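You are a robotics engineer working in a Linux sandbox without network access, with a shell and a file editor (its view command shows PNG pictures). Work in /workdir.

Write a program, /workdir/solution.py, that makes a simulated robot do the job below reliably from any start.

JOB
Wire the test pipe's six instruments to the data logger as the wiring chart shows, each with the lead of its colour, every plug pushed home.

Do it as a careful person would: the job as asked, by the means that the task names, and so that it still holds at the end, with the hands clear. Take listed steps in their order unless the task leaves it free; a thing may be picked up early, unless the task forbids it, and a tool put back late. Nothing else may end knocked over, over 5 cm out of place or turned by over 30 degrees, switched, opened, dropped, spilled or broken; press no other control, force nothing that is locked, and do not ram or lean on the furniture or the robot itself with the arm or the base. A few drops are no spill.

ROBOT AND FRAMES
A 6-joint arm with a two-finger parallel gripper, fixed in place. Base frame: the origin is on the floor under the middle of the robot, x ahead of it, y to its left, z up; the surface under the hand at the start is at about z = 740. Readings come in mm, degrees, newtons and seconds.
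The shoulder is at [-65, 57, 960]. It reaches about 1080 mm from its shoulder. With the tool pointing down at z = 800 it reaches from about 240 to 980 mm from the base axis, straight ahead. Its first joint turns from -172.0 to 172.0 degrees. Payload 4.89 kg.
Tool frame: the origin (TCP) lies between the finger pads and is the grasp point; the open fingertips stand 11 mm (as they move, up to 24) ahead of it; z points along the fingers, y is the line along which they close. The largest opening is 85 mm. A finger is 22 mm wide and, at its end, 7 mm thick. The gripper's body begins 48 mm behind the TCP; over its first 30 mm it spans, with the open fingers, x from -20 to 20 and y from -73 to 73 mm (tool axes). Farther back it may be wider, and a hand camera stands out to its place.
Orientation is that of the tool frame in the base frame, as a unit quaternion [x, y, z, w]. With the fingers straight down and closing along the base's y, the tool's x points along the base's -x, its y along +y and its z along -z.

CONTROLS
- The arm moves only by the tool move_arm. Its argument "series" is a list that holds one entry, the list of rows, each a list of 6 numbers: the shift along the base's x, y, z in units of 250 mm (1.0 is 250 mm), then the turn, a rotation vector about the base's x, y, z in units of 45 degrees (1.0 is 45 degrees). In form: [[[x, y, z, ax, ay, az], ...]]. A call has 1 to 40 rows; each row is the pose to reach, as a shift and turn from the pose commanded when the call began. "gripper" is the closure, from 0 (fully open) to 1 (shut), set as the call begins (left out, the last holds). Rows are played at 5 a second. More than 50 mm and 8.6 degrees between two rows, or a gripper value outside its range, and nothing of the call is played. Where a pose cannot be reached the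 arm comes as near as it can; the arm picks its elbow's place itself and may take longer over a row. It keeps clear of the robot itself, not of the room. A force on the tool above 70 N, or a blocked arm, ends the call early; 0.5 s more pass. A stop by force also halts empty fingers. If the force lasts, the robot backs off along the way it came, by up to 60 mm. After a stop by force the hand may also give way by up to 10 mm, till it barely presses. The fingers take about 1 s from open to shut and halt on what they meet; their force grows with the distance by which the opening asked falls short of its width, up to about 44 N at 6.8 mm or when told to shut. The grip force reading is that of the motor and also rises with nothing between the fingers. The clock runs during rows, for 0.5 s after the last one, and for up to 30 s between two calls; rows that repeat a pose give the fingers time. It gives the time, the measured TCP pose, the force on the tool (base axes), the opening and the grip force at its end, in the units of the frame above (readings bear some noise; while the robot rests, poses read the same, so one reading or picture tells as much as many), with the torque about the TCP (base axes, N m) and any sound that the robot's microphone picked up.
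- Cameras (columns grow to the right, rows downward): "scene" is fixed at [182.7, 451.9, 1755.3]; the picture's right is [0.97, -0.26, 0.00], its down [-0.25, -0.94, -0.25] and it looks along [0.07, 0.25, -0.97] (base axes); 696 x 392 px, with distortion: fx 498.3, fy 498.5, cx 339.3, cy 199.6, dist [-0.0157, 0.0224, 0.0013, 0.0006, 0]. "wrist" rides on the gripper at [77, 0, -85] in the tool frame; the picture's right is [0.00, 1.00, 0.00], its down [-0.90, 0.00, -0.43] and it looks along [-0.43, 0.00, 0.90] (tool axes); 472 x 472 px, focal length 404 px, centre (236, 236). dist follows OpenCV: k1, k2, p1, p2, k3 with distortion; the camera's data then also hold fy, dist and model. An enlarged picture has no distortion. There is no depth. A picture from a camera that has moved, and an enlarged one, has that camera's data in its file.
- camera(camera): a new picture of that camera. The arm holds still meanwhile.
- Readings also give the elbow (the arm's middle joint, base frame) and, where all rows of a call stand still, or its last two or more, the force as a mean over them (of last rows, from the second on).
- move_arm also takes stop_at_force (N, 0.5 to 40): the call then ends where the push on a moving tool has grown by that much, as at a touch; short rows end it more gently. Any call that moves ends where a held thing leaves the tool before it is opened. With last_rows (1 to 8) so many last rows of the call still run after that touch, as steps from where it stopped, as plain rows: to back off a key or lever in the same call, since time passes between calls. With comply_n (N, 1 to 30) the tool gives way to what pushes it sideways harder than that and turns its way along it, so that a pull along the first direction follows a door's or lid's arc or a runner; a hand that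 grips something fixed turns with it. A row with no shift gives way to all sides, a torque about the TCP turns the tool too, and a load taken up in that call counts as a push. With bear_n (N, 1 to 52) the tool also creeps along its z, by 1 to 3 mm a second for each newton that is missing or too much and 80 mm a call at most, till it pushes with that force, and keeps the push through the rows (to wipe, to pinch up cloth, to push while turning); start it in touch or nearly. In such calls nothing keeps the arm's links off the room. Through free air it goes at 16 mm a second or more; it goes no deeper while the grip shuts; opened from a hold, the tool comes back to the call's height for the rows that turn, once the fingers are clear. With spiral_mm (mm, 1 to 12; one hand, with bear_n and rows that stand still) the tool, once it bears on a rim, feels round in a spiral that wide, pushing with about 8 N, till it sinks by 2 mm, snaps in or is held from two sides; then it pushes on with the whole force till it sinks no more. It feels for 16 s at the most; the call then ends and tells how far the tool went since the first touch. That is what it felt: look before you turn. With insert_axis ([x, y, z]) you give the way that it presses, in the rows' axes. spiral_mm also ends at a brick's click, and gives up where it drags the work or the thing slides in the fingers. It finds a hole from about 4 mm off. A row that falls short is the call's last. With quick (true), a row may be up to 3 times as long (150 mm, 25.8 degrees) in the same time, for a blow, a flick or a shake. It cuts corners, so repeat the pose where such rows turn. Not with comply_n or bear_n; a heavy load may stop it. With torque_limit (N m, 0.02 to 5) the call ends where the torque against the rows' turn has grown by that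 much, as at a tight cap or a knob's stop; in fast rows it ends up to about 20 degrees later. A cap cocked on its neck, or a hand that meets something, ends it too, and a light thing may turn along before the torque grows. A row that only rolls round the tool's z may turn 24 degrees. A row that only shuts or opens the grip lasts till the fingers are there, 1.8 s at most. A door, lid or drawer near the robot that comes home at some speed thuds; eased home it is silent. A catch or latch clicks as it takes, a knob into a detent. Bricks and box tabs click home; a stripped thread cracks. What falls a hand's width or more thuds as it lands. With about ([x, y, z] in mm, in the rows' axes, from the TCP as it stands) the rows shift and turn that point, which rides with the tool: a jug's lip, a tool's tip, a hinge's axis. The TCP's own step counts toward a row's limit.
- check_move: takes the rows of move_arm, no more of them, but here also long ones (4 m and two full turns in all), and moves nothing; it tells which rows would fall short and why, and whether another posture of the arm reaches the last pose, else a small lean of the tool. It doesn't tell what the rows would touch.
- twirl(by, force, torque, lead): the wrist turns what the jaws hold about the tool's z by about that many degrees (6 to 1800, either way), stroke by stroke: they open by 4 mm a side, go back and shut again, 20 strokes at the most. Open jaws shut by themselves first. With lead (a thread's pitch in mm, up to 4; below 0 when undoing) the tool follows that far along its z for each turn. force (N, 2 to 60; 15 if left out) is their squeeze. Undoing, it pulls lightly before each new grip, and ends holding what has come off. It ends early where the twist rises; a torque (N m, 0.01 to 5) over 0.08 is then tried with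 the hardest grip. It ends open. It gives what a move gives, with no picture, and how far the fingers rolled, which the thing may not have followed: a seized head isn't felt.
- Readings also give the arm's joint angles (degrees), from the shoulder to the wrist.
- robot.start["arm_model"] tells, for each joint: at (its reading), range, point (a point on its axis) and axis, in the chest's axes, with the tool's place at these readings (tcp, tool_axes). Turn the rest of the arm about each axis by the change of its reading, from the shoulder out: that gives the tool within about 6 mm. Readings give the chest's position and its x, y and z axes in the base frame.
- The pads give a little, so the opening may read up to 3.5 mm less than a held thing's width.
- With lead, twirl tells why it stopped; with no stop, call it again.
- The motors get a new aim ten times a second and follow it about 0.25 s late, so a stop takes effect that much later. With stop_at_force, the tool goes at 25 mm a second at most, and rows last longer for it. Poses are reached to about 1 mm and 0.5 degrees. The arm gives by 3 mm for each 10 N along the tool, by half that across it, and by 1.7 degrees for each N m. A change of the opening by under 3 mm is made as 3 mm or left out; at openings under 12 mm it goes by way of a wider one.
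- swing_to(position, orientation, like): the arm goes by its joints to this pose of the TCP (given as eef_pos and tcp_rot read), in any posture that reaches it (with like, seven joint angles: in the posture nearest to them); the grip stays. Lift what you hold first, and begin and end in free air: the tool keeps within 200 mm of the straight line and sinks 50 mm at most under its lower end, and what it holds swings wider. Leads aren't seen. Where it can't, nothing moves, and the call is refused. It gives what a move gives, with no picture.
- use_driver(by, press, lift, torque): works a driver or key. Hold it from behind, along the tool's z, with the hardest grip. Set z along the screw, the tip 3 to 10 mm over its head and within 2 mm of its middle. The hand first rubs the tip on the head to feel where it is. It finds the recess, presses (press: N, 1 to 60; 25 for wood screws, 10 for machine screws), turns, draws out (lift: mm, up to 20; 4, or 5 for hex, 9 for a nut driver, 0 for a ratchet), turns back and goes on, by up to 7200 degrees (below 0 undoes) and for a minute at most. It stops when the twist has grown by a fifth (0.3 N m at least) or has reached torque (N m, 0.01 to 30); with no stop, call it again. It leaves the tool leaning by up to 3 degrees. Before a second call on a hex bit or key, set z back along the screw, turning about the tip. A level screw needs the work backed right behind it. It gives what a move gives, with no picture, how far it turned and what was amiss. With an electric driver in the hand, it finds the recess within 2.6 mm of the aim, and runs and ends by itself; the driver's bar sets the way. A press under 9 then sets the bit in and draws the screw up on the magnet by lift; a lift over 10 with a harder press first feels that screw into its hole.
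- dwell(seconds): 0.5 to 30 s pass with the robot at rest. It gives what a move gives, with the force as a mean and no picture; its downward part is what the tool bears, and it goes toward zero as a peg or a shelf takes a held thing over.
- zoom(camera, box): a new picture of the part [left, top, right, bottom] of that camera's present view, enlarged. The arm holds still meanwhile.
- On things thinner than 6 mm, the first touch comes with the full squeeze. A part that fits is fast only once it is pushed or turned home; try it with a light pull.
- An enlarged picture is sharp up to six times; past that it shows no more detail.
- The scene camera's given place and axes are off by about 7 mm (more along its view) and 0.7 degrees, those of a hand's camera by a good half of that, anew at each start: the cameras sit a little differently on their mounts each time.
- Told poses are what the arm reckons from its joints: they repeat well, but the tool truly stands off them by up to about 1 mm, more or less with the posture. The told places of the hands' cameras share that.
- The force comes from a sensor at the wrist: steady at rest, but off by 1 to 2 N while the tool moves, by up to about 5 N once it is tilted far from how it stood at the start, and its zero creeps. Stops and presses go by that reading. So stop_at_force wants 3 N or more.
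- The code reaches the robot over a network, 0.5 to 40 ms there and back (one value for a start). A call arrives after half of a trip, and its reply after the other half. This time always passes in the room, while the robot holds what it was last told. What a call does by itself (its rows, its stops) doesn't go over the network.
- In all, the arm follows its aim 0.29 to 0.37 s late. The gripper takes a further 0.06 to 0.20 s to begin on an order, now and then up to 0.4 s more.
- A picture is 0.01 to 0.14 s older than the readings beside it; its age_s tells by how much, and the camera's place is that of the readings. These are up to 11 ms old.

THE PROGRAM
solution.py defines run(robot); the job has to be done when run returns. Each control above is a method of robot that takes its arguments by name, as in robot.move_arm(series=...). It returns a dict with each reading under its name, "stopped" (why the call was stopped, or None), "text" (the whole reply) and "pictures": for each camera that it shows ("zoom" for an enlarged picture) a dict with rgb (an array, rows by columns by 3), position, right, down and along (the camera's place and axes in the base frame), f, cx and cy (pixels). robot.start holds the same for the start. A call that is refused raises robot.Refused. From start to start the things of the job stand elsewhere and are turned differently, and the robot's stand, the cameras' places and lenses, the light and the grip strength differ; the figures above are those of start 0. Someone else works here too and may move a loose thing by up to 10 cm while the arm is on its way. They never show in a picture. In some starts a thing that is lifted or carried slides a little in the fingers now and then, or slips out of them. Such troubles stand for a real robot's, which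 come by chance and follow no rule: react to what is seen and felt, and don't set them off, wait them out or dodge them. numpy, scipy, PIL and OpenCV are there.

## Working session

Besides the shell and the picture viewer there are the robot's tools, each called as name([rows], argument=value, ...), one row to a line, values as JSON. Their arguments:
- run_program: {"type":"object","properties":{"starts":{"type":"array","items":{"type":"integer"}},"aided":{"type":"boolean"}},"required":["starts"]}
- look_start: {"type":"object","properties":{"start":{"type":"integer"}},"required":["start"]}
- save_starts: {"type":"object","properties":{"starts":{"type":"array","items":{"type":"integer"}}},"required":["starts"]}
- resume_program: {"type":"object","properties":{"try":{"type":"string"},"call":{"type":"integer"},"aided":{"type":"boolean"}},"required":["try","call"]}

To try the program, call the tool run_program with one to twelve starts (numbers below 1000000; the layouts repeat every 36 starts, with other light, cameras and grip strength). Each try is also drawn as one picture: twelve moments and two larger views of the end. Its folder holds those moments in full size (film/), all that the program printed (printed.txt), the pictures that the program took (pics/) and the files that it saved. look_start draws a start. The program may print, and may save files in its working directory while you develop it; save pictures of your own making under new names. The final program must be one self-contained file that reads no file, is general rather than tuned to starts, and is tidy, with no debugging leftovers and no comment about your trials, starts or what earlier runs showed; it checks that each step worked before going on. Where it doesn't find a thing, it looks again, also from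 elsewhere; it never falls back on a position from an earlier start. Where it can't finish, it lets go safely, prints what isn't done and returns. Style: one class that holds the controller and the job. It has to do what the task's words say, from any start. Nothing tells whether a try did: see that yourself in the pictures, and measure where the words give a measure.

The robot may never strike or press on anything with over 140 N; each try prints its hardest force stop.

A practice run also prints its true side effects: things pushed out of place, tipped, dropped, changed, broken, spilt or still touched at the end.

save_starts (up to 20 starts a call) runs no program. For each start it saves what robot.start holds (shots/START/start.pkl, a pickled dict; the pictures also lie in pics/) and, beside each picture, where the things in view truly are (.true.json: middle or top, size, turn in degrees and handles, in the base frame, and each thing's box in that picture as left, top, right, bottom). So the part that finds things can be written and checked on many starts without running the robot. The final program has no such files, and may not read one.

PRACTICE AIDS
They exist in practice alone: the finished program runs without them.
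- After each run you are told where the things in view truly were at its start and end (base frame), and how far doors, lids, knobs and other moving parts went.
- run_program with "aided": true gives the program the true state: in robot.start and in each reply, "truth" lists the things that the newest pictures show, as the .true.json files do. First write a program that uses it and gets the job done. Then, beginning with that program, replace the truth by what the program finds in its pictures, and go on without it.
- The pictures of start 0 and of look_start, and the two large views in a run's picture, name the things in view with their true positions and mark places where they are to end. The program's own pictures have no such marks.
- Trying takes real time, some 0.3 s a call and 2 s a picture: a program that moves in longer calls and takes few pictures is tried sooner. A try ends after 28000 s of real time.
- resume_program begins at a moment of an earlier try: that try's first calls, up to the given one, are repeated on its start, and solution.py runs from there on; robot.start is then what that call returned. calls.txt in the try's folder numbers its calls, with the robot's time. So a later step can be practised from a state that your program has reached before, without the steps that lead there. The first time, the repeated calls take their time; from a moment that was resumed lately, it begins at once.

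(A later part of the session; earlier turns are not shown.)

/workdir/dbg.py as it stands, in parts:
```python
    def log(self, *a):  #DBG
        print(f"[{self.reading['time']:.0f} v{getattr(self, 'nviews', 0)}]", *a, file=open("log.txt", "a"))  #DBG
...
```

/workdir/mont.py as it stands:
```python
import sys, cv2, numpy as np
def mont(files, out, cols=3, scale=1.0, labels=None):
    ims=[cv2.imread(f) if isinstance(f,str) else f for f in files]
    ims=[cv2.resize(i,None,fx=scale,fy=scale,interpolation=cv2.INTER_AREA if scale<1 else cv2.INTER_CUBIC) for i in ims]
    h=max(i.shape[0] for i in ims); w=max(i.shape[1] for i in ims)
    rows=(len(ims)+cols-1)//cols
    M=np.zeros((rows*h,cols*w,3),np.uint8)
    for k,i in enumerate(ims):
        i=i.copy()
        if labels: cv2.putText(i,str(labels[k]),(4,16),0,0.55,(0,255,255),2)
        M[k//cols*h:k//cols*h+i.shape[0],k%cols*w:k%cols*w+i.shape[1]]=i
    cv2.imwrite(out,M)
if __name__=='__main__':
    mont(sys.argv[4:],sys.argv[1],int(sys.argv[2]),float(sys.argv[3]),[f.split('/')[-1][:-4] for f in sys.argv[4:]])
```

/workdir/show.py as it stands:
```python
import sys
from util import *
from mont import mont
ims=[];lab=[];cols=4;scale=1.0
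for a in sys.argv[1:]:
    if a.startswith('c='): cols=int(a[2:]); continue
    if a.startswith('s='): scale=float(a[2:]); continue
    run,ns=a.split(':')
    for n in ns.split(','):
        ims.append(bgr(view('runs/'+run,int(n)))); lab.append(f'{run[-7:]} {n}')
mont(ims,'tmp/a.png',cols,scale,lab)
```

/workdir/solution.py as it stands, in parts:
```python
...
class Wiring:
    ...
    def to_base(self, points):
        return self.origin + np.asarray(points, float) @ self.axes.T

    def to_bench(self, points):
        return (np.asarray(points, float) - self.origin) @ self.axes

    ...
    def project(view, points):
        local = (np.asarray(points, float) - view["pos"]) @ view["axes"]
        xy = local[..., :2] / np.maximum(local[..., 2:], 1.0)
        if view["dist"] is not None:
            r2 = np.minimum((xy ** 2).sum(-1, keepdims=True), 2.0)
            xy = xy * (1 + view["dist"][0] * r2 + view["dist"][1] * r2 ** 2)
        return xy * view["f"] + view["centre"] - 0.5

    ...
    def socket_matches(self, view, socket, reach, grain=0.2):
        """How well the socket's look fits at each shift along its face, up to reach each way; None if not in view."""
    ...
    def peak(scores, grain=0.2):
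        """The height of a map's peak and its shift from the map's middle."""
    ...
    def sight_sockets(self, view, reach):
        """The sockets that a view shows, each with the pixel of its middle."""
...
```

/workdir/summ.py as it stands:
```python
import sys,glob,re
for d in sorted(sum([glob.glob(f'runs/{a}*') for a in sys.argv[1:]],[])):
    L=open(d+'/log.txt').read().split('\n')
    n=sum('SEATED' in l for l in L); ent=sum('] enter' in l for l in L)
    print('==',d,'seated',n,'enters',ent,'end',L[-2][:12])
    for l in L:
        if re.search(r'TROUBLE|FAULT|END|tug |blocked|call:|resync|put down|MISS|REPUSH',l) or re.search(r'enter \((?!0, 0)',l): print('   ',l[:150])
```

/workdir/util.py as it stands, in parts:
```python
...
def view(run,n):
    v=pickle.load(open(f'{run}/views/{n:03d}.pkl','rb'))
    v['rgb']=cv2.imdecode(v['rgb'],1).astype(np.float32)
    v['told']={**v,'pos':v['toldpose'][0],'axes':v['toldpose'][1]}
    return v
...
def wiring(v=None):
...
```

```bash
cd /workdir; sed -i "s/if re.search(r'TROUBLE|FAULT|END|tug |blocked|call:|resync|put down|MISS|REPUSH',l)/if 'stopped in row' in l and 'changed b None' in l: continue\n        if re.search(r'TROUBLE|FAULT|tug |blocked|call:|resync|MISS|REPUSH|lay out|unhook',l)/" summ.py; sed -i "s/'changed b None' in l/'changed b' in l/" summ.py; python summ.py 035_
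```

```text
== runs/035_start108 seated 12 enters 12 end [999 v129] E
== runs/035_start109 seated 12 enters 12 end [985 v129] E
== runs/035_start110 seated 12 enters 13 end [1162 v150] 
    [55 v14] unhook orange white [ 139. -241.    2.] -28 149 134 -25 0.0
    [684 v87] blocked inf
    [942 v116] TROUBLE (held) the blue plug sits badly in the fingers
    [954 v117] TROUBLE the blue plug sits badly in the fingers
== runs/035_start111 seated 12 enters 16 end [1162 v149] 
    [489 v60] TROUBLE (held) the yellow plug does not go into port 2
    [499 v61] TROUBLE the yellow plug does not go into port 2
    [748 v94] blocked inf
    [790 v100] blocked inf
    [1103 v137] REPUSH inlet pressure
== runs/035_start112 seated 12 enters 12 end [1129 v146] 
    [254 v33] TROUBLE the yellow cord is not where it was seen
    [616 v77] blocked inf
    [951 v118] blocked inf
    [951 v118] tug yellow 1.33 8 [ -84. -323.    6.] -24 0 [-19. -44.   0.]
== runs/035_start113 seated 12 enters 12 end [998 v129] E
== runs/035_start114 seated 12 enters 12 end [1177 v154] 
    [52 v14] unhook orange yellow [  37. -229.    3.] 44 176 191 47 0.0
    [284 v40] TROUBLE the orange cord is not where it was seen
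    [552 v71] TROUBLE (held) the yellow plug sits badly in the fingers
    [563 v72] TROUBLE the yellow plug sits badly in the fingers
    [838 v106] TROUBLE (held) the green plug sits badly in the fingers
    [849 v107] TROUBLE the green plug sits badly in the fingers
== runs/035_start115 seated 12 enters 12 end [986 v129] E
== runs/035_start116 seated 12 enters 12 end [982 v129] E
== runs/035_start117 seated 12 enters 12 end [1079 v141] 
    [805 v101] blocked inf
    [847 v107] blocked inf
== runs/035_start118 seated 12 enters 12 end [1009 v129] 
== runs/035_start119 seated 12 enters 12 end [970 v129] E
```

run_program(starts=[120,121,122,123,124,125,126,127,128,129,130,131])

```text
start 120: the program ran to its end; ended at 1010 s after 631 calls; force stops 0; side effects: none; picture: runs/036_start120/film.png
truly, at the start (base frame, mm): red lead middle [64.0, 727.0, 743.0]; red plug middle [128.0, 818.0, 746.0], turned -52.0 degrees; red plug middle [167.0, 768.0, 746.0], turned -52.0 degrees; yellow lead middle [273.0, 649.0, 743.0]; yellow plug middle [374.0, 700.0, 746.0], turned -75.0 degrees; yellow plug middle [385.0, 645.0, 746.0], turned -77.0 degrees; blue lead middle [222.0, 695.0, 744.0]; blue plug middle [289.0, 785.0, 746.0], turned -50.0 degrees; blue plug middle [323.0, 739.0, 746.0], turned -51.0 degrees; green lead middle [482.0, 308.0, 743.0]; green plug middle [552.0, 397.0, 746.0], turned -55.0 degrees; green plug middle [589.0, 344.0, 746.0], turned -55.0 degrees; orange lead middle [433.0, 526.0, 743.0]; orange plug middle [452.0, 635.0, 746.0], turned -27.0 degrees; orange plug middle [510.0, 606.0, 746.0], turned -27.0 degrees; white lead middle [413.0, 413.0, 743.0]
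truly, at the end (base frame, mm): red lead middle [259.0, 774.0, 762.0]; red plug middle [262.0, 913.0, 789.0], turned -45.0 degrees; red plug middle [393.0, 761.0, 776.0], turned -45.0 degrees; yellow lead middle [292.0, 737.0, 763.0]; yellow plug middle [306.0, 872.0, 789.0], turned -45.0 degrees; yellow plug middle [423.0, 734.0, 776.0], turned -45.0 degrees; blue lead middle [344.0, 689.0, 765.0]; blue plug middle [348.0, 829.0, 789.0], turned -45.0 degrees; blue plug middle [479.0, 677.0, 776.0], turned -45.0 degrees; green lead middle [463.0, 571.0, 761.0]; green plug middle [451.0, 705.0, 776.0], turned -45.0 degrees; green plug middle [603.0, 575.0, 789.0], turned -45.0 degrees; orange lead middle [511.0, 518.0, 764.0]; orange plug middle [506.0, 647.0, 776.0], turned -45.0 degrees; orange plug middle [644.0, 531.0, 789.0], turned -45.0 degrees; white lead middle [547.0, 486.0, 764.0]
all six instruments are wired

start 121: the program ran to its end; ended at 997 s after 625 calls; force stops 0; side effects: none; picture: runs/036_start121/film.png
truly, at the start (base frame, mm): red lead middle [51.0, 671.0, 743.0]; red plug middle [105.0, 768.0, 746.0], turned -46.0 degrees; red plug middle [149.0, 722.0, 746.0], turned -46.0 degrees; yellow lead middle [295.0, 576.0, 743.0]; yellow plug middle [332.0, 683.0, 746.0], turned -36.0 degrees; yellow plug middle [384.0, 646.0, 746.0], turned -36.0 degrees; blue lead middle [149.0, 591.0, 743.0]; blue plug middle [209.0, 686.0, 746.0], turned -49.0 degrees; blue plug middle [251.0, 638.0, 746.0], turned -49.0 degrees; green lead middle [508.0, 357.0, 743.0]; green plug middle [585.0, 440.0, 746.0], turned -59.0 degrees; green plug middle [618.0, 385.0, 746.0], turned -59.0 degrees; orange lead middle [343.0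, 456.0, 744.0]; orange plug middle [368.0, 563.0, 746.0], turned -28.0 degrees; orange plug middle [424.0, 533.0, 747.0], turned -33.0 degrees; white lead middle [390.0, 447.0, 743.0]
truly, at the end (base frame, mm): red lead middle [224.0, 739.0, 762.0]; red plug middle [227.0, 877.0, 789.0], turned -45.0 degrees; red plug middle [358.0, 725.0, 776.0], turned -45.0 degrees; yellow lead middle [257.0, 701.0, 763.0]; yellow plug middle [271.0, 836.0, 789.0], turned -45.0 degrees; yellow plug middle [388.0, 699.0, 776.0], turned -45.0 degrees; blue lead middle [309.0, 654.0, 763.0]; blue plug middle [313.0, 794.0, 789.0], turned -45.0 degrees; blue plug middle [444.0, 642.0, 776.0], turned -45.0 degrees; green lead middle [428.0, 536.0, 761.0]; green plug middle [415.0, 670.0, 776.0], turned -45.0 degrees; green plug middle [568.0, 539.0, 789.0], turned -45.0 degrees; orange lead middle [475.0, 483.0, 763.0]; orange plug middle [471.0, 612.0, 776.0], turned -45.0 degrees; orange plug middle [609.0, 496.0, 789.0], turned -45.0 degrees; white lead middle [512.0, 451.0, 763.0]
all six instruments are wired

start 122: the program ran to its end; ended at 66 s after 53 calls; force stops 0; side effects: none; picture: runs/036_start122/film.png
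truly, at the start (base frame, mm): red lead middle [25.0, 856.0, 743.0]; red plug middle [107.0, 931.0, 746.0], turned -64.0 degrees; red plug middle [134.0, 873.0, 746.0], turned -64.0 degrees; yellow lead middle [190.0, 656.0, 743.0]; yellow plug middle [275.0, 731.0, 746.0], turned -65.0 degrees; yellow plug middle [302.0, 673.0, 746.0], turned -65.0 degrees; blue lead middle [85.0, 697.0, 743.0]; blue plug middle [173.0, 767.0, 746.0], turned -68.0 degrees; blue plug middle [197.0, 708.0, 746.0], turned -68.0 degrees; green lead middle [494.0, 392.0, 743.0]; green plug middle [591.0, 450.0, 746.0], turned -76.0 degrees; green plug middle [607.0, 388.0, 746.0], turned -76.0 degrees; orange lead middle [305.0, 519.0, 743.0]; orange plug middle [380.0, 601.0, 746.0], turned -59.0 degrees; orange plug middle [413.0, 546.0, 746.0], turned -59.0 degrees; white lead middle [371.0, 419.0, 743.0]
truly, at the end (base frame, mm): red lead middle [25.0, 856.0, 743.0]; red plug middle [107.0, 931.0, 746.0], turned -64.0 degrees; red plug middle [134.0, 873.0, 746.0], turned -64.0 degrees; yellow lead middle [190.0, 656.0, 743.0]; yellow plug middle [275.0, 731.0, 746.0], turned -65.0 degrees; yellow plug middle [302.0, 673.0, 746.0], turned -65.0 degrees; blue lead middle [85.0, 697.0, 743.0]; blue plug middle [173.0, 767.0, 746.0], turned -68.0 degrees; blue plug middle [197.0, 708.0, 746.0], turned -68.0 degrees; green lead middle [494.0, 392.0, 743.0]; green plug middle [591.0, 450.0, 746.0], turned -76.0 degrees; green plug middle [607.0, 388.0, 746.0], turned -76.0 degrees; orange lead middle [305.0, 519.0, 743.0]; orange plug middle [380.0, 601.0, 746.0], turned -59.0 degrees; orange plug middle [413.0, 546.0, 746.0], turned -59.0 degrees; white lead middle [371.0, 419.0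, 743.0]
setback: the sockets are not where the bench seemed to be
setback: the sockets are not where the bench seemed to be
setback: the sockets are not where the bench seemed to be
setback: the data logger is not in this view
setback: the sockets are not where the bench seemed to be
setback: the data logger is not in this view
setback: the data logger is not in this view
stopped: the data logger was not found
not wired: inlet pressure, inlet temperature, reference meter, port 1, port 2, port 3, port 4, port 5, port 6, test meter, outlet pressure, outlet temperature

start 123: the program ran to its end; ended at 1086 s after 678 calls; force stops 0; side effects: none; picture: runs/036_start123/film.png
truly, at the start (base frame, mm): red lead middle [577.0, 566.0, 743.0]; red plug middle [678.0, 611.0, 746.0], turned -83.0 degrees; red plug middle [686.0, 548.0, 746.0], turned -83.0 degrees; yellow lead middle [566.0, 255.0, 743.0]; yellow plug middle [643.0, 336.0, 746.0], turned -57.0 degrees; yellow plug middle [678.0, 283.0, 746.0], turned -57.0 degrees; blue lead middle [527.0, 452.0, 743.0]; blue plug middle [640.0, 460.0, 746.0], turned -103.0 degrees; blue plug middle [626.0, 398.0, 746.0], turned -103.0 degrees; green lead middle [573.0, -137.0, 743.0]; green plug middle [659.0, -64.0, 746.0], turned -67.0 degrees; green plug middle [685.0, -123.0, 746.0], turned -67.0 degrees; orange lead middle [520.0, 134.0, 743.0]; orange plug middle [587.0, 222.0, 746.0], turned -54.0 degrees; orange plug middle [625.0, 171.0, 746.0], turned -54.0 degrees; white lead middle [598.0, 27.0, 743.0]
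truly, at the end (base frame, mm): red lead middle [631.0, 464.0, 762.0]; red plug middle [731.0, 560.0, 789.0], turned -90.0 degrees; red plug middle [716.0, 360.0, 776.0], turned -90.0 degrees; yellow lead middle [628.0, 417.0, 762.0]; yellow plug middle [733.0, 500.0, 789.0], turned -90.0 degrees; yellow plug middle [718.0, 320.0, 776.0], turned -90.0 degrees; blue lead middle [630.0, 344.0, 765.0]; blue plug middle [732.0, 440.0, 789.0], turned -90.0 degrees; blue plug middle [717.0, 241.0, 776.0], turned -90.0 degrees; green lead middle [631.0, 177.0, 763.0]; green plug middle [717.0, 280.0, 776.0], turned -90.0 degrees; green plug middle [732.0, 80.0, 789.0], turned -90.0 degrees; orange lead middle [628.0, 106.0, 762.0]; orange plug middle [716.0, 200.0, 776.0], turned -90.0 degrees; orange plug middle [731.0, 20.0, 789.0], turned -90.0 degrees; white lead middle [629.0, 57.0, 767.0]
setback: the green plug does not go into test meter
all six instruments are wired

start 124: the program ran to its end; ended at 1075 s after 660 calls; force stops 0; side effects: none; picture: runs/036_start124/film.png
truly, at the start (base frame, mm): red lead middle [140.0, 740.0, 743.0]; red plug middle [120.0, 849.0, 746.0], turned -6.0 degrees; red plug middle [184.0, 842.0, 746.0], turned -6.0 degrees; yellow lead middle [286.0, 541.0, 744.0]; yellow plug middle [299.0, 657.0, 746.0], turned -19.0 degrees; yellow plug middle [353.0, 627.0, 746.0], turned -19.0 degrees; blue lead middle [230.0, 660.0, 743.0]; blue plug middle [253.0, 770.0, 746.0], turned -29.0 degrees; blue plug middle [310.0, 740.0, 746.0], turned -29.0 degrees; green lead middle [509.0, 317.0, 743.0]; green plug middle [602.0, 381.0, 746.0], turned -72.0 degrees; green plug middle [622.0, 320.0, 746.0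], turned -72.0 degrees; orange lead middle [323.0, 511.0, 764.0]; orange plug middle [409.0, 562.0, 750.0], turned -149.0 degrees; orange plug middle [435.0, 503.0, 746.0], turned 105.0 degrees; white lead middle [418.0, 385.0, 743.0]
truly, at the end (base frame, mm): red lead middle [224.0, 739.0, 763.0]; red plug middle [227.0, 877.0, 789.0], turned -45.0 degrees; red plug middle [358.0, 725.0, 776.0], turned -45.0 degrees; yellow lead middle [257.0, 701.0, 764.0]; yellow plug middle [271.0, 836.0, 789.0], turned -45.0 degrees; yellow plug middle [387.0, 699.0, 776.0], turned -45.0 degrees; blue lead middle [309.0, 655.0, 762.0]; blue plug middle [313.0, 794.0, 789.0], turned -45.0 degrees; blue plug middle [444.0, 642.0, 776.0], turned -45.0 degrees; green lead middle [427.0, 535.0, 764.0]; green plug middle [415.0, 670.0, 776.0], turned -45.0 degrees; green plug middle [567.0, 539.0, 789.0], turned -45.0 degrees; orange lead middle [484.0, 491.0, 774.0]; orange plug middle [471.0, 611.0, 775.0], turned 138.0 degrees; orange plug middle [608.0, 496.0, 788.0], turned 134.0 degrees; white lead middle [512.0, 451.0, 762.0]
all six instruments are wired

start 125: the program ran to its end; ended at 1007 s after 619 calls; force stops 0; side effects: none; picture: runs/036_start125/film.png
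truly, at the start (base frame, mm): red lead middle [48.0, 749.0, 743.0]; red plug middle [145.0, 804.0, 746.0], turned -77.0 degrees; red plug middle [158.0, 742.0, 746.0], turned -77.0 degrees; yellow lead middle [275.0, 587.0, 743.0]; yellow plug middle [338.0, 680.0, 746.0], turned -49.0 degrees; yellow plug middle [379.0, 632.0, 746.0], turned -49.0 degrees; blue lead middle [215.0, 528.0, 744.0]; blue plug middle [246.0, 638.0, 746.0], turned -30.0 degrees; blue plug middle [292.0, 605.0, 747.0], turned -28.0 degrees; green lead middle [634.0, 317.0, 743.0]; green plug middle [628.0, 429.0, 746.0], turned -13.0 degrees; green plug middle [690.0, 415.0, 746.0], turned -13.0 degrees; orange lead middle [327.0, 475.0, 743.0]; orange plug middle [403.0, 556.0, 746.0], turned -60.0 degrees; orange plug middle [435.0, 501.0, 746.0], turned -60.0 degrees; white lead middle [460.0, 346.0, 743.0]
truly, at the end (base frame, mm): red lead middle [224.0, 739.0, 763.0]; red plug middle [227.0, 877.0, 789.0], turned -45.0 degrees; red plug middle [358.0, 725.0, 776.0], turned -45.0 degrees; yellow lead middle [257.0, 700.0, 765.0]; yellow plug middle [271.0, 836.0, 789.0], turned -45.0 degrees; yellow plug middle [387.0, 699.0, 776.0], turned -45.0 degrees; blue lead middle [309.0, 653.0, 765.0]; blue plug middle [313.0, 794.0, 789.0], turned -45.0 degrees; blue plug middle [443.0, 642.0, 776.0], turned -45.0 degrees; green lead middle [427.0, 535.0, 764.0]; green plug middle [415.0, 670.0, 776.0], turned -45.0 degrees; green plug middle [567.0, 539.0, 789.0], turned -45.0 degrees; orange lead middle [476.0, 483.0, 762.0]; orange plug middle [471.0, 612.0, 776.0], turned -44.0 degrees; orange plug middle [609.0, 496.0, 789.0], turned -45.0 degrees; white lead middle [511.0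, 450.0, 767.0]
all six instruments are wired

start 126: the program ran to its end; ended at 1107 s after 685 calls; force stops 0; side effects: none; picture: runs/036_start126/film.png
truly, at the start (base frame, mm): red lead middle [223.0, 776.0, 743.0]; red plug middle [319.0, 831.0, 746.0], turned -77.0 degrees; red plug middle [334.0, 769.0, 746.0], turned -77.0 degrees; yellow lead middle [317.0, 631.0, 743.0]; yellow plug middle [379.0, 726.0, 746.0], turned -49.0 degrees; yellow plug middle [420.0, 678.0, 746.0], turned -50.0 degrees; blue lead middle [219.0, 582.0, 744.0]; blue plug middle [267.0, 685.0, 746.0], turned -43.0 degrees; blue plug middle [315.0, 642.0, 747.0], turned -42.0 degrees; green lead middle [533.0, 345.0, 743.0]; green plug middle [621.0, 416.0, 746.0], turned -68.0 degrees; green plug middle [645.0, 357.0, 746.0], turned -68.0 degrees; orange lead middle [397.0, 483.0, 743.0]; orange plug middle [406.0, 594.0, 746.0], turned -21.0 degrees; orange plug middle [466.0, 571.0, 746.0], turned -21.0 degrees; white lead middle [469.0, 421.0, 743.0]
truly, at the end (base frame, mm): red lead middle [259.0, 775.0, 762.0]; red plug middle [262.0, 913.0, 789.0], turned -45.0 degrees; red plug middle [393.0, 761.0, 776.0], turned -45.0 degrees; yellow lead middle [292.0, 738.0, 765.0]; yellow plug middle [306.0, 872.0, 789.0], turned -45.0 degrees; yellow plug middle [423.0, 734.0, 776.0], turned -45.0 degrees; blue lead middle [344.0, 690.0, 762.0]; blue plug middle [348.0, 829.0, 789.0], turned -45.0 degrees; blue plug middle [479.0, 677.0, 776.0], turned -45.0 degrees; green lead middle [462.0, 572.0, 762.0]; green plug middle [451.0, 705.0, 776.0], turned -45.0 degrees; green plug middle [603.0, 574.0, 789.0], turned -45.0 degrees; orange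 lead middle [510.0, 518.0, 763.0]; orange plug middle [506.0, 648.0, 776.0], turned -45.0 degrees; orange plug middle [644.0, 531.0, 789.0], turned -45.0 degrees; white lead middle [547.0, 486.0, 763.0]
setback: the yellow cord is not where it was seen
all six instruments are wired

start 127: the program ran to its end; ended at 1048 s after 652 calls; force stops 0; side effects: none; picture: runs/036_start127/film.png
truly, at the start (base frame, mm): red lead middle [54.0, 789.0, 743.0]; red plug middle [97.0, 892.0, 746.0], turned -40.0 degrees; red plug middle [147.0, 851.0, 746.0], turned -40.0 degrees; yellow lead middle [210.0, 661.0, 744.0]; yellow plug middle [307.0, 723.0, 746.0], turned -72.0 degrees; yellow plug middle [320.0, 659.0, 746.0], turned -73.0 degrees; blue lead middle [163.0, 679.0, 744.0]; blue plug middle [196.0, 787.0, 746.0], turned -34.0 degrees; blue plug middle [248.0, 752.0, 747.0], turned -36.0 degrees; green lead middle [560.0, 298.0, 743.0]; green plug middle [561.0, 411.0, 746.0], turned -17.0 degrees; green plug middle [623.0, 392.0, 746.0], turned -17.0 degrees; orange lead middle [392.0, 485.0, 744.0]; orange plug middle [382.0, 592.0, 746.0], turned -11.0 degrees; orange plug middle [445.0, 586.0, 747.0], turned -16.0 degrees; white lead middle [430.0, 489.0, 743.0]
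truly, at the end (base frame, mm): red lead middle [188.0, 774.0, 763.0]; red plug middle [191.0, 913.0, 789.0], turned -45.0 degrees; red plug middle [322.0, 761.0, 776.0], turned -45.0 degrees; yellow lead middle [222.0, 737.0, 762.0]; yellow plug middle [235.0, 872.0, 789.0], turned -45.0 degrees; yellow plug middle [352.0, 734.0, 776.0], turned -45.0 degrees; blue lead middle [273.0, 688.0, 766.0]; blue plug middle [277.0, 829.0, 789.0], turned -45.0 degrees; blue plug middle [408.0, 677.0, 776.0], turned -45.0 degrees; green lead middle [392.0, 571.0, 762.0]; green plug middle [380.0, 705.0, 776.0], turned -45.0 degrees; green plug middle [532.0, 574.0, 789.0], turned -45.0 degrees; orange lead middle [440.0, 518.0, 765.0]; orange plug middle [435.0, 647.0, 776.0], turned -45.0 degrees; orange plug middle [573.0, 531.0, 789.0], turned -45.0 degrees; white lead middle [476.0, 486.0, 764.0]
all six instruments are wired

start 128: the program ran to its end; ended at 1040 s after 657 calls; force stops 0; side effects: none; picture: runs/036_start128/film.png
truly, at the start (base frame, mm): red lead middle [74.0, 821.0, 743.0]; red plug middle [111.0, 925.0, 746.0], turned -36.0 degrees; red plug middle [163.0, 887.0, 746.0], turned -36.0 degrees; yellow lead middle [183.0, 601.0, 744.0]; yellow plug middle [217.0, 710.0, 746.0], turned -31.0 degrees; yellow plug middle [265.0, 675.0, 747.0], turned -29.0 degrees; blue lead middle [64.0, 751.0, 744.0]; blue plug middle [155.0, 817.0, 747.0], turned -72.0 degrees; blue plug middle [177.0, 756.0, 746.0], turned -70.0 degrees; green lead middle [490.0, 359.0, 743.0]; green plug middle [502.0, 471.0, 746.0], turned -22.0 degrees; green plug middle [561.0, 447.0, 746.0], turned -22.0 degrees; orange lead middle [254.0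, 581.0, 744.0]; orange plug middle [340.0, 650.0, 746.0], turned -67.0 degrees; orange plug middle [364.0, 592.0, 746.0], turned -68.0 degrees; white lead middle [325.0, 488.0, 743.0]
truly, at the end (base frame, mm): red lead middle [153.0, 808.0, 768.0]; red plug middle [156.0, 948.0, 789.0], turned -45.0 degrees; red plug middle [287.0, 796.0, 776.0], turned -45.0 degrees; yellow lead middle [187.0, 772.0, 762.0]; yellow plug middle [200.0, 907.0, 789.0], turned -45.0 degrees; yellow plug middle [317.0, 769.0, 776.0], turned -45.0 degrees; blue lead middle [238.0, 725.0, 765.0]; blue plug middle [242.0, 865.0, 789.0], turned -45.0 degrees; blue plug middle [373.0, 713.0, 776.0], turned -45.0 degrees; green lead middle [356.0, 607.0, 762.0]; green plug middle [345.0, 741.0, 776.0], turned -45.0 degrees; green plug middle [497.0, 610.0, 789.0], turned -45.0 degrees; orange lead middle [405.0, 553.0, 761.0]; orange plug middle [400.0, 683.0, 775.0], turned -45.0 degrees; orange plug middle [538.0, 566.0, 789.0], turned -45.0 degrees; white lead middle [440.0, 521.0, 766.0]
all six instruments are wired

start 129: the program ran to its end; ended at 1144 s after 714 calls; force stops 0; side effects: none; picture: runs/036_start129/film.png
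truly, at the start (base frame, mm): red lead middle [25.0, 766.0, 743.0]; red plug middle [84.0, 861.0, 746.0], turned -49.0 degrees; red plug middle [126.0, 813.0, 746.0], turned -49.0 degrees; yellow lead middle [212.0, 664.0, 749.0]; yellow plug middle [298.0, 733.0, 746.0], turned -67.0 degrees; yellow plug middle [323.0, 674.0, 746.0], turned -67.0 degrees; blue lead middle [174.0, 607.0, 743.0]; blue plug middle [157.0, 718.0, 746.0], turned -8.0 degrees; blue plug middle [220.0, 709.0, 746.0], turned -8.0 degrees; green lead middle [485.0, 365.0, 743.0]; green plug middle [534.0, 466.0, 746.0], turned -43.0 degrees; green plug middle [581.0, 422.0, 746.0], turned -43.0 degrees; orange lead middle [326.0, 513.0, 743.0]; orange plug middle [360.0, 619.0, 746.0], turned -33.0 degrees; orange plug middle [412.0, 583.0, 746.0], turned -39.0 degrees; white lead middle [392.0, 413.0, 743.0]
truly, at the end (base frame, mm): red lead middle [188.0, 774.0, 763.0]; red plug middle [191.0, 913.0, 789.0], turned -45.0 degrees; red plug middle [322.0, 761.0, 776.0], turned -45.0 degrees; yellow lead middle [221.0, 738.0, 766.0]; yellow plug middle [235.0, 872.0, 789.0], turned -45.0 degrees; yellow plug middle [352.0, 734.0, 776.0], turned -45.0 degrees; blue lead middle [273.0, 689.0, 764.0]; blue plug middle [277.0, 829.0, 789.0], turned -45.0 degrees; blue plug middle [408.0, 677.0, 776.0], turned -45.0 degrees; green lead middle [391.0, 571.0, 766.0]; green plug middle [380.0, 705.0, 776.0], turned -45.0 degrees; green plug middle [532.0, 575.0, 789.0], turned -45.0 degrees; orange lead middle [441.0, 518.0, 762.0]; orange plug middle [435.0, 647.0, 776.0], turned -45.0 degrees; orange plug middle [573.0, 531.0, 789.0], turned -45.0 degrees; white lead middle [474.0, 490.0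, 764.0]
setback: the yellow plug does not go into port 2
all six instruments are wired

start 130: the program ran to its end; ended at 1226 s after 762 calls; force stops 0; side effects: none; picture: runs/036_start130/film.png
truly, at the start (base frame, mm): red lead middle [80.0, 849.0, 743.0]; red plug middle [178.0, 902.0, 746.0], turned -79.0 degrees; red plug middle [190.0, 839.0, 746.0], turned -79.0 degrees; yellow lead middle [241.0, 548.0, 743.0]; yellow plug middle [314.0, 634.0, 746.0], turned -57.0 degrees; yellow plug middle [349.0, 580.0, 746.0], turned -57.0 degrees; blue lead middle [119.0, 647.0, 743.0]; blue plug middle [199.0, 726.0, 746.0], turned -63.0 degrees; blue plug middle [229.0, 669.0, 746.0], turned -63.0 degrees; green lead middle [558.0, 350.0, 743.0]; green plug middle [601.0, 454.0, 746.0], turned -39.0 degrees; green plug middle [651.0, 414.0, 746.0], turned -39.0 degrees; orange lead middle [333.0, 558.0, 744.0]; orange plug middle [409.0, 638.0, 746.0], turned -60.0 degrees; orange plug middle [441.0, 583.0, 746.0], turned -60.0 degrees; white lead middle [450.0, 387.0, 743.0]
truly, at the end (base frame, mm): red lead middle [224.0, 739.0, 762.0]; red plug middle [227.0, 877.0, 789.0], turned -45.0 degrees; red plug middle [358.0, 725.0, 776.0], turned -45.0 degrees; yellow lead middle [257.0, 702.0, 763.0]; yellow plug middle [271.0, 836.0, 789.0], turned -45.0 degrees; yellow plug middle [387.0, 699.0, 776.0], turned -45.0 degrees; blue lead middle [309.0, 653.0, 766.0]; blue plug middle [313.0, 794.0, 789.0], turned -45.0 degrees; blue plug middle [444.0, 642.0, 776.0], turned -45.0 degrees; green lead middle [425.0, 540.0, 763.0]; green plug middle [415.0, 670.0, 776.0], turned -45.0 degrees; green plug middle [568.0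, 539.0, 789.0], turned -45.0 degrees; orange lead middle [476.0, 483.0, 763.0]; orange plug middle [471.0, 612.0, 777.0], turned -45.0 degrees; orange plug middle [609.0, 495.0, 789.0], turned -45.0 degrees; white lead middle [511.0, 450.0, 767.0]
setback: the fingers did not shut on what they were meant to
setback: the fingers did not shut on what they were meant to
setback: the fingers did not shut on what they were meant to
all six instruments are wired

start 131: the program ran to its end; ended at 1201 s after 731 calls; force stops 0; side effects: none; picture: runs/036_start131/film.png
truly, at the start (base frame, mm): red lead middle [76.0, 845.0, 743.0]; red plug middle [61.0, 955.0, 746.0], turned -9.0 degrees; red plug middle [124.0, 945.0, 746.0], turned -9.0 degrees; yellow lead middle [199.0, 644.0, 743.0]; yellow plug middle [264.0, 736.0, 746.0], turned -52.0 degrees; yellow plug middle [304.0, 686.0, 746.0], turned -51.0 degrees; blue lead middle [140.0, 592.0, 744.0]; blue plug middle [167.0, 701.0, 746.0], turned -32.0 degrees; blue plug middle [221.0, 671.0, 747.0], turned -31.0 degrees; green lead middle [452.0, 341.0, 743.0]; green plug middle [504.0, 441.0, 746.0], turned -44.0 degrees; green plug middle [550.0, 396.0, 746.0], turned -44.0 degrees; orange lead middle [289.0, 592.0, 743.0]; orange plug middle [366.0, 672.0, 746.0], turned -60.0 degrees; orange plug middle [397.0, 616.0, 746.0], turned -60.0 degrees; white lead middle [379.0, 530.0, 743.0]
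truly, at the end (base frame, mm): red lead middle [153.0, 810.0, 762.0]; red plug middle [156.0, 948.0, 789.0], turned -45.0 degrees; red plug middle [287.0, 796.0, 776.0], turned -45.0 degrees; yellow lead middle [187.0, 771.0, 763.0]; yellow plug middle [200.0, 907.0, 789.0], turned -45.0 degrees; yellow plug middle [317.0, 769.0, 776.0], turned -45.0 degrees; blue lead middle [238.0, 725.0, 763.0]; blue plug middle [242.0, 865.0, 789.0], turned -45.0 degrees; blue plug middle [373.0, 713.0, 776.0], turned -45.0 degrees; green lead middle [357.0, 607.0, 761.0]; green plug middle [345.0, 741.0, 776.0], turned -45.0 degrees; green plug middle [497.0, 610.0, 789.0], turned -45.0 degrees; orange lead middle [405.0, 553.0, 764.0]; orange plug middle [400.0, 683.0, 776.0], turned -45.0 degrees; orange plug middle [538.0, 566.0, 789.0], turned -45.0 degrees; white lead middle [441.0, 521.0, 763.0]
setback: the fingers did not shut on what they were meant to
setback: the fingers did not shut on what they were meant to
setback: the fingers did not shut on what they were meant to
all six instruments are wired
```

```bash
cd /workdir; cat runs/036_start122/log.txt | cut -c1-140; python summ.py 036_start123 036_start129 036_start130 036_start131; python show.py 036_start122:1,2,3,4,5,6 c=3 s=1.0
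```

```text
[4 v1] bench [391. 692.] 0.86 [388. 720.  44.]
[7 v2] bench [391. 692.] 0.87 [391. 720.  44.]
[14 v4] bench [433. 653.] 0.87 [416. 693.  45.]
[17 v5] bench [433. 653.] 0.86 [416. 693.  44.]
[24 v7] bench [339. 725.] 0.85 [391. 714.  45.]
[27 v8] bench [339. 725.] 0.87 [389. 717.  45.]
[36 v10] bench [  1. 800.] 0.63 [-124. 1022.   58.]
[41 v11] bench [613. 514.] 0.78 [413. 695.  45.]
[44 v12] bench [613. 514.] 0.85 [416. 693.  45.]
[53 v14] bench [-337.  725.] 0.5 [-692.  812.  158.]
[60 v15] bench [773. 206.] 0.47 [520. 228. -12.]
[66 v15] END ['inlet pressure', 'inlet temperature', 'reference meter', 'port 1', 'port 2', 'port 3', 'port 4', 'port 5', 'port 6', 'test me
== runs/036_start123 seated 12 enters 16 end [1086 v140] 
    [759 v92] TROUBLE (held) the green plug does not go into test meter
    [770 v93] TROUBLE the green plug does not go into test meter
== runs/036_start129 seated 12 enters 16 end [1144 v148] 
    [597 v74] TROUBLE (held) the yellow plug does not go into port 2
    [608 v75] TROUBLE the yellow plug does not go into port 2
    [861 v108] blocked inf
    [903 v114] blocked inf
== runs/036_start130 seated 12 enters 12 end [1226 v159] 
    [476 v59] TROUBLE the fingers did not shut on what they were meant to
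    [511 v64] TROUBLE the fingers did not shut on what they were meant to
    [545 v69] TROUBLE the fingers did not shut on what they were meant to
    [561 v72] tug orange 0.65 10 [  67. -236.    5.] -61 0 [90. 49.  0.]
    [886 v111] blocked inf
== runs/036_start131 seated 12 enters 12 end [1201 v153] 
    [486 v59] TROUBLE the fingers did not shut on what they were meant to
    [521 v64] TROUBLE the fingers did not shut on what they were meant to
    [552 v69] blocked 0.9903624081611634
    [559 v69] TROUBLE the fingers did not shut on what they were meant to
    [574 v72] tug green 0.81 9 [ 175. -238.    6.] 63 -20 [-69.  75.   0.]
```

View /workdir/tmp/a.png

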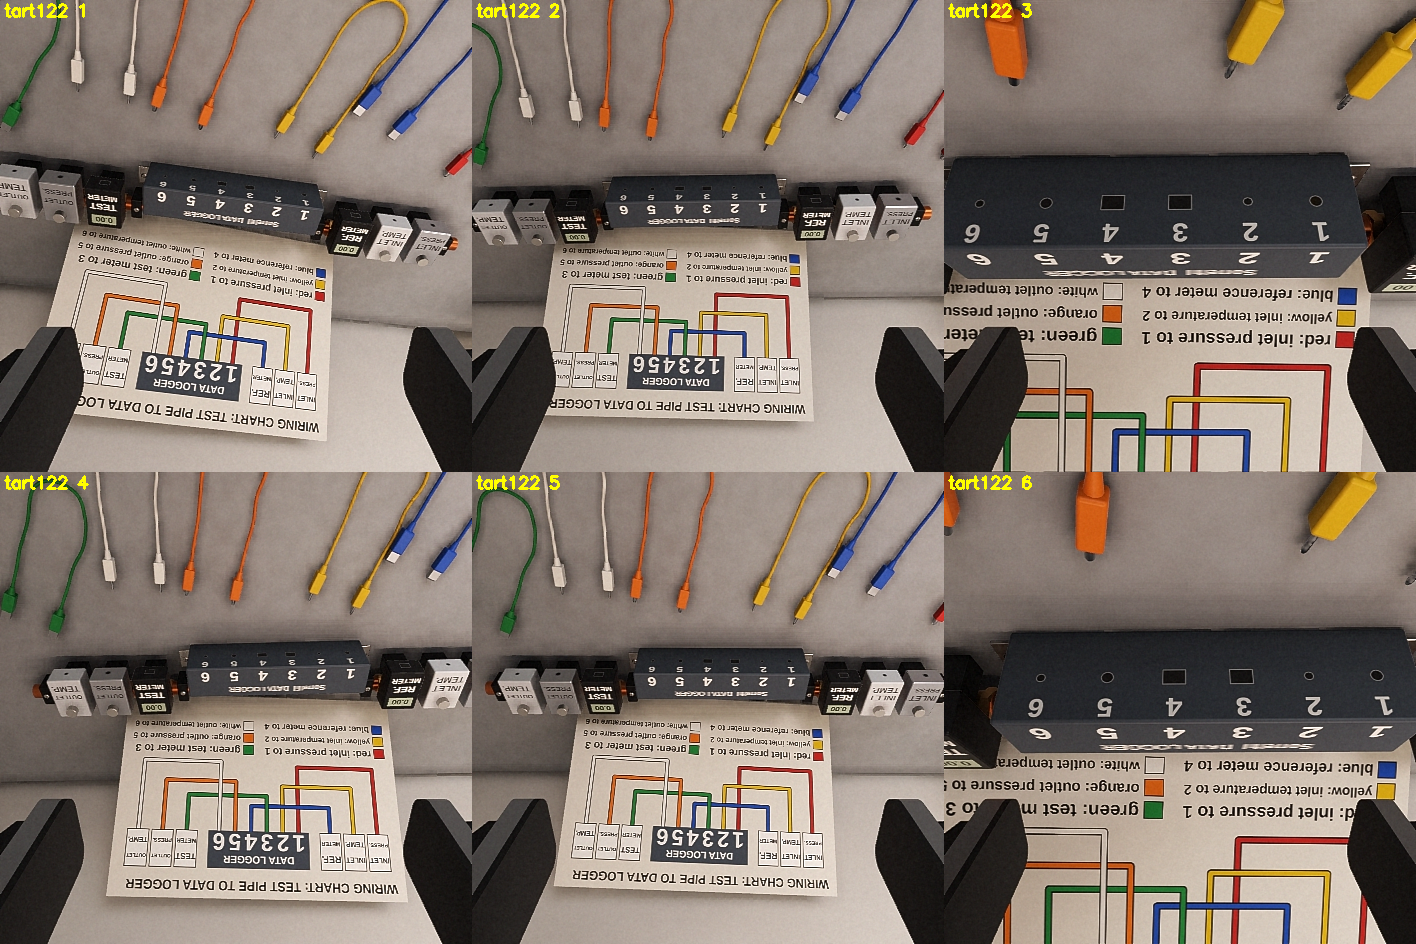

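```bash
cd /workdir && sed -n '40,80p' util.py; cat > t_g122.py <<'EOF'
from util import *
import solution as S
for n in (3,6,9,13):
    v=view('runs/036_start122',n); w=wiring(v)
    print(n,w.origin.round(1))
    for reach in (16,26,36):
        out=[]
        for s in S.SOCKETS:
            m=w.socket_matches(v,s,reach)
            if m is not None:
                sc,sh=w.peak(m); out.append(f'{s.name[-1]}:{sc:.2f}{sh.round(0)}')
        print('  ',reach,len(w.sight_sockets(v,reach)),' '.join(out))
EOF
python t_g122.py; head -3 runs/034_start50/log.txt
```

```text
import pickle, glob
def view(run,n):
    v=pickle.load(open(f'{run}/views/{n:03d}.pkl','rb'))
    v['rgb']=cv2.imdecode(v['rgb'],1).astype(np.float32)
    v['told']={**v,'pos':v['toldpose'][0],'axes':v['toldpose'][1]}
    return v
def bgr(v): return np.ascontiguousarray(v['rgb'][:,:,::-1]).clip(0,255).astype(np.uint8)
def wiring(v=None):
    import solution as S
    class R: pass
    r=R(); r.start=pickle.load(open('/workdir/shots/0/start.pkl','rb')); w=S.Wiring(r); w.log=lambda *a:print(*a)
    if v is not None: w.origin,w.axes,w.mount=v['bench']
    K=S.SOCKETS; w.plan={'red':(K[0],K[3]),'yellow':(K[1],K[4]),'blue':(K[2],K[6]),'green':(K[5],K[9]),'orange':(K[7],K[10]),'white':(K[8],K[11])}
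    if v is not None and 'state' in v: w.gains=v['state'][0]; w.seated={K[i]:0.0 for i,c in v['state'][1]}
    return w

def draw(w,v,im,p,col=(0,255,0),k=1):
    pts,_=w.outline(v,p)
    for u in w.project(v,p.pos+pts@p.rot.T): cv2.circle(im,tuple((((u+.5)*k-.5)*16).astype(int)),12,col,-1,cv2.LINE_AA,4)
3 [391. 720. 740.]
   16 0 1:0.75[13. -2.] 2:0.54[ -7. -13.] 3:0.00[16. -1.] 4:0.00[-16.  -1.] 5:0.36[-12.  -3.] 6:0.55[16.  9.]
   26 0 1:0.75[13. -2.] 2:0.77[17. -2.] 3:0.63[20. -1.] 4:0.64[23. -1.] 5:0.00[26. -0.] 6:0.55[16.  9.]
   36 2 2:0.77[17. -2.] 3:0.63[20. -1.] 4:0.64[23. -1.] 5:0.79[26. -0.] 6:0.81[29. -0.]
6 [416. 693. 740.]
   16 1 1:0.41[-15.   6.] 2:0.40[5. 4.] 3:0.00[-16.  -0.] 4:0.00[-16.  -0.] 5:0.78[-13.   0.] 6:0.77[-11.   1.]
   26 2 1:0.00[-26.  -1.] 2:0.73[-23.  -1.] 3:0.71[24. -0.] 4:0.71[-16.  -0.] 5:0.78[-13.   0.] 6:0.77[-11.   1.]
   36 1 2:0.73[-23.  -1.] 3:0.71[24. -0.] 4:0.71[-16.  -0.] 5:0.78[-13.   0.] 6:0.77[-11.   1.]
9 [389. 717. 740.]
   16 1 1:0.80[14.  1.] 2:0.00[16.  1.] 3:0.00[16.  1.] 4:0.00[-16.   1.] 5:0.37[-14.   3.] 6:0.46[2. 3.]
   26 3 1:0.80[14.  1.] 2:0.78[17.  1.] 3:0.71[19.  1.] 4:0.71[-21.   1.] 5:0.80[24.  1.] 6:0.51[-16.  20.]
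   36 2 2:0.78[17.  1.] 3:0.71[19.  1.] 4:0.71[-21.   1.] 5:0.80[24.  1.] 6:0.79[27.  1.]
13 [416. 693. 740.]
   16 1 1:0.41[ -7. -16.] 2:0.00[-16.  -7.] 3:0.00[-16.  -0.] 4:0.00[-16.  -0.] 5:0.78[-14.  -0.] 6:0.76[-11.  -0.]
   26 1 1:0.76[-25.  -0.] 2:0.76[-22.  -0.] 3:0.69[-19.  -0.] 4:0.63[-17.  -0.] 5:0.78[-14.  -0.] 6:0.76[-11.  -0.]
   36 2 2:0.76[-22.  -0.] 3:0.69[-19.  -0.] 4:0.63[-17.  -0.] 5:0.78[-14.  -0.] 6:0.76[-11.  -0.]
[5 v1] bench [406. 680.] 0.96 [422. 699.  44.]
[9 v2] bench [406. 680.] 0.94 [404. 708.  44.]
[13 v3] gauge 6 0.07 [407.8 704.1 740.1] [ 0.   -0.44  0.22  0.02 -0.13 -0.26]
```

```bash
cd /workdir && cat > t_f.py <<'EOF'
from util import *
import solution as S
for run,n in (('036_start122',3),('034_start50',3),('036_start123',3),('036_start121',3)):
    v=view('runs/'+run,n); w=wiring(v)
    print(run,v['f'],v['centre'],v['dist'],v['rgb'].shape,w.to_bench(v['pos']).round(1),(w.axes.T@v['axes'][:,2]).round(3), w.to_bench(v['tool'][0]).round(1))
    print('   ',w.project(v,w.to_base([s.place for s in S.PORTS])).round()[[0,5]].tolist())
EOF
python t_f.py; ls runs/036_start122 runs/036_start122/pics | head -30; cat runs/036_start122/pics/*wrist.json | head -c 900; python show.py 036_start122:3 034_start50:3 036_start121:3 c=3
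```

```text
036_start122 [404. 404.] [236. 236.] None (472, 472, 3) [  -0.7 -222.2  169.2] [ 0.005  0.896 -0.445] [  -0.3 -110.5  150.1]
    [[393.0, 203.0], [80.0, 203.0]]
034_start50 [404. 404.] [236. 236.] None (472, 472, 3) [  -1.1 -223.3  170. ] [ 0.003  0.892 -0.452] [  -0.5 -110.7  149.8]
    [[391.0, 207.0], [80.0, 206.0]]
036_start123 [404. 404.] [236. 236.] None (472, 472, 3) [   0.3 -223.6  169.5] [ 0.001  0.894 -0.448] [  -0.  -110.6  150.1]
    [[392.0, 206.0], [81.0, 205.0]]
036_start121 [404. 404.] [236. 236.] None (472, 472, 3) [  -1.4 -222.5  169.2] [ 0.008  0.894 -0.448] [ 1.000e-01 -1.100e+02  1.497e+02]
    [[393.0, 205.0], [81.0, 204.0]]
runs/036_start122:
calls.txt
film
film.png
log.txt
pics
printed.txt
solution.py
views

runs/036_start122/pics:
000_scene.json
000_scene.png
000_wrist.json
000_wrist.png
003_wrist.json
003_wrist.png
007_wrist.json
007_wrist.png
010_wrist.json
010_wrist.png
014_wrist.json
014_wrist.png
017_wrist.json
017_wrist.png
021_wrist.json
021_wrist.png
024_wrist.json
024_wrist.png
028_wrist.json
{"position": [127.9, 436.8, 1176.6], "right": [-0.0, 1.0, -0.0], "down": [0.9024, 0.0001, 0.4309], "along": [0.4309, -0.0, -0.9024], "f": 404.0, "cx": 236.0, "cy": 236.0, "age_s": 0.043}{"position": [207.3, 439.1, 1271.4], "right": [-0.8092, 0.5875, -0.0023], "down": [0.4439, 0.614, 0.6527], "along": [0.3848, 0.5271, -0.7576], "f": 404.0, "cx": 236.0, "cy": 236.0, "age_s": 0.046}{"position": [124.2, 462.5, 1267.1], "right": [-0.6969, 0.7172, 0.0028], "down": [0.5199, 0.5025, 0.6908], "along": [0.4939, 0.4829, -0.7231], "f": 404.0, "cx": 236.0, "cy": 236.0, "age_s": 0.048}{"position": [231.4, 565.4, 909.2], "right": [-0.6952, 0.7188, -0.0024], "down": [0.3182, 0.3108, 0.8956], "along": [0.6445, 0.6219, -0.4448], "f": 404.0, "cx": 236.0,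 "cy": 236.0, "age_s": 0.045}{"position": [207.0, 439.6, 1271.5], "right": [-0.6875, 0.7262, 0.0021], "down": [0.5507, 0.5196, 0.6532], "along": [0.4732, 0
```

View /workdir/tmp/a.png

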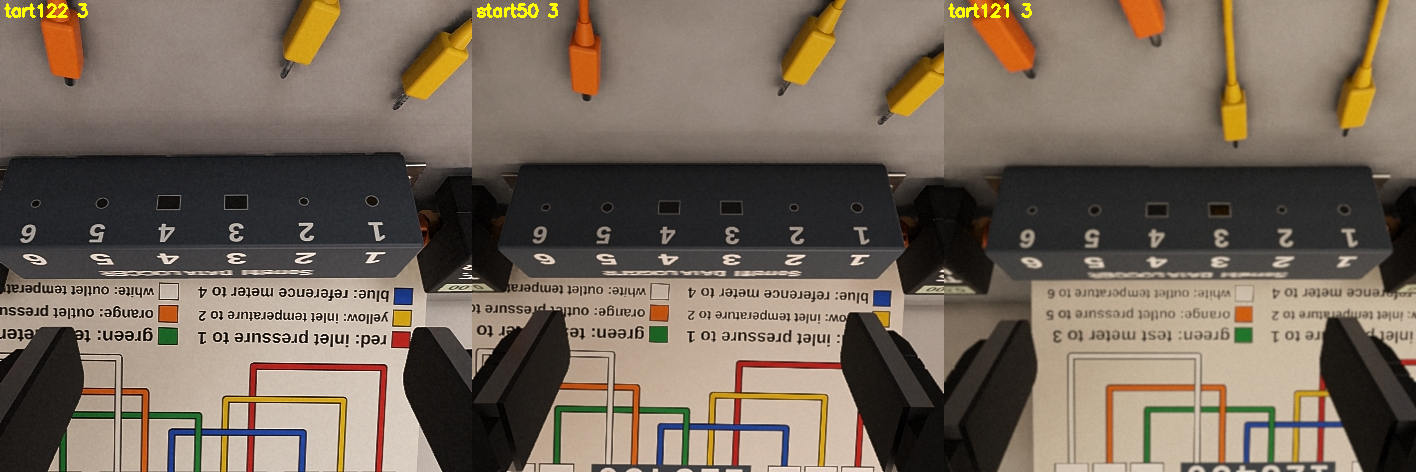

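```bash
cd /workdir && cat > t_mount.py <<'EOF'
import glob,re,numpy as np
d={}
for f in sorted(glob.glob('runs/0[1-9]*/log.txt')):
    L=[l for l in open(f) if '] gauge' in l]
    if len(L)>=5:
        m=re.findall(r'\[([^\[\]]*)\]',L[-1])[-1]
        try: d[int(f.split('start')[1].split('/')[0])]=np.array(m.split(),float)
        except: pass
M=np.array([v for v in d.values() if len(v)==6]); print(len(M)); np.set_printoptions(suppress=True,linewidth=200)
print('std',M.std(0).round(2),'mean',M.mean(0).round(2))
for k in range(6): print(k,np.sort(M[:,k])[[0,1,2,3,len(M)//4,len(M)//2,3*len(M)//4,-4,-3,-2,-1]])
print(sorted((round(v[2],1),k) for k,v in d.items()))
EOF
python t_mount.py
```

```text
73
std [2.25 2.6  4.8  0.24 0.23 0.25] mean [-0.42 -0.15  0.96  0.28  0.01 -0.01]
0 [-7.44 -5.93 -5.6  -5.47 -1.71  0.19  1.1   2.55  2.94  3.3   3.37]
1 [-5.07 -4.69 -4.64 -4.29 -2.   -0.33  1.4   4.73  5.51  5.89  6.11]
2 [-10.9   -8.45  -5.65  -5.58  -2.8    0.97   3.81  10.57  10.76  11.35  11.45]
3 [-0.23 -0.16 -0.13 -0.06  0.09  0.26  0.43  0.71  0.74  0.92  0.97]
4 [-0.52 -0.48 -0.4  -0.38 -0.16 -0.    0.16  0.43  0.44  0.47  0.54]
5 [-0.8  -0.62 -0.47 -0.44 -0.16 -0.02  0.17  0.41  0.41  0.43  0.49]
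[(np.float64(-10.9), 117), (np.float64(-8.4), 25), (np.float64(-5.6), 27), (np.float64(-5.6), 34), (np.float64(-5.5), 112), (np.float64(-5.2), 109), (np.float64(-5.1), 23), (np.float64(-5.0), 11), (np.float64(-4.9), 26), (np.float64(-4.9), 50), (np.float64(-4.6), 21), (np.float64(-4.0), 42), (np.float64(-3.8), 124), (np.float64(-3.4), 31), (np.float64(-3.3), 14), (np.float64(-3.2), 55), (np.float64(-3.1), 123), (np.float64(-2.9), 62), (np.float64(-2.8), 108), (np.float64(-2.5), 20), (np.float64(-2.1), 128), (np.float64(-2.0), 7), (np.float64(-2.0), 70), (np.float64(-1.9), 6), (np.float64(-1.9), 10), (np.float64(-1.2), 52), (np.float64(-1.0), 22), (np.float64(-1.0), 131), (np.float64(-0.9), 33), (np.float64(-0.0), 32), (np.float64(-0.0), 129), (np.float64(0.3), 81), (np.float64(0.4), 35), (np.float64(0.5), 15), (np.float64(0.5), 16), (np.float64(0.7), 12), (np.float64(1.0), 17), (np.float64(1.0), 116), (np.float64(1.0), 121), (np.float64(1.1), 5), (np.float64(1.2), 56), (np.float64(1.7), 63), (np.float64(1.7), 118), (np.float64(1.9), 111), (np.float64(2.0), 0), (np.float64(2.2), 29), (np.float64(2.6), 113), (np.float64(2.6), 127), (np.float64(2.7), 18), (np.float64(2.7), 130), (np.float64(2.9), 4), (np.float64(3.2), 1), (np.float64(3.8), 61), (np.float64(3.8), 99), (np.float64(3.8), 126), (np.float64(4.3), 91), (np.float64(4.6), 30), (np.float64(5.0), 19), (np.float64(5.0), 24), (np.float64(5.0), 110), (np.float64(5.6), 28), (np.float64(5.9), 66), (np.float64(5.9), 115), (np.float64(7.2), 9), (np.float64(7.4), 119), (np.float64(8.0), 88), (np.float64(8.0), 114), (np.float64(8.2), 120), (np.float64(8.8), 125), (np.float64(10.6), 8), (np.float64(10.8), 13), (np.float64(11.4), 2), (np.float64(11.4), 38)]
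```

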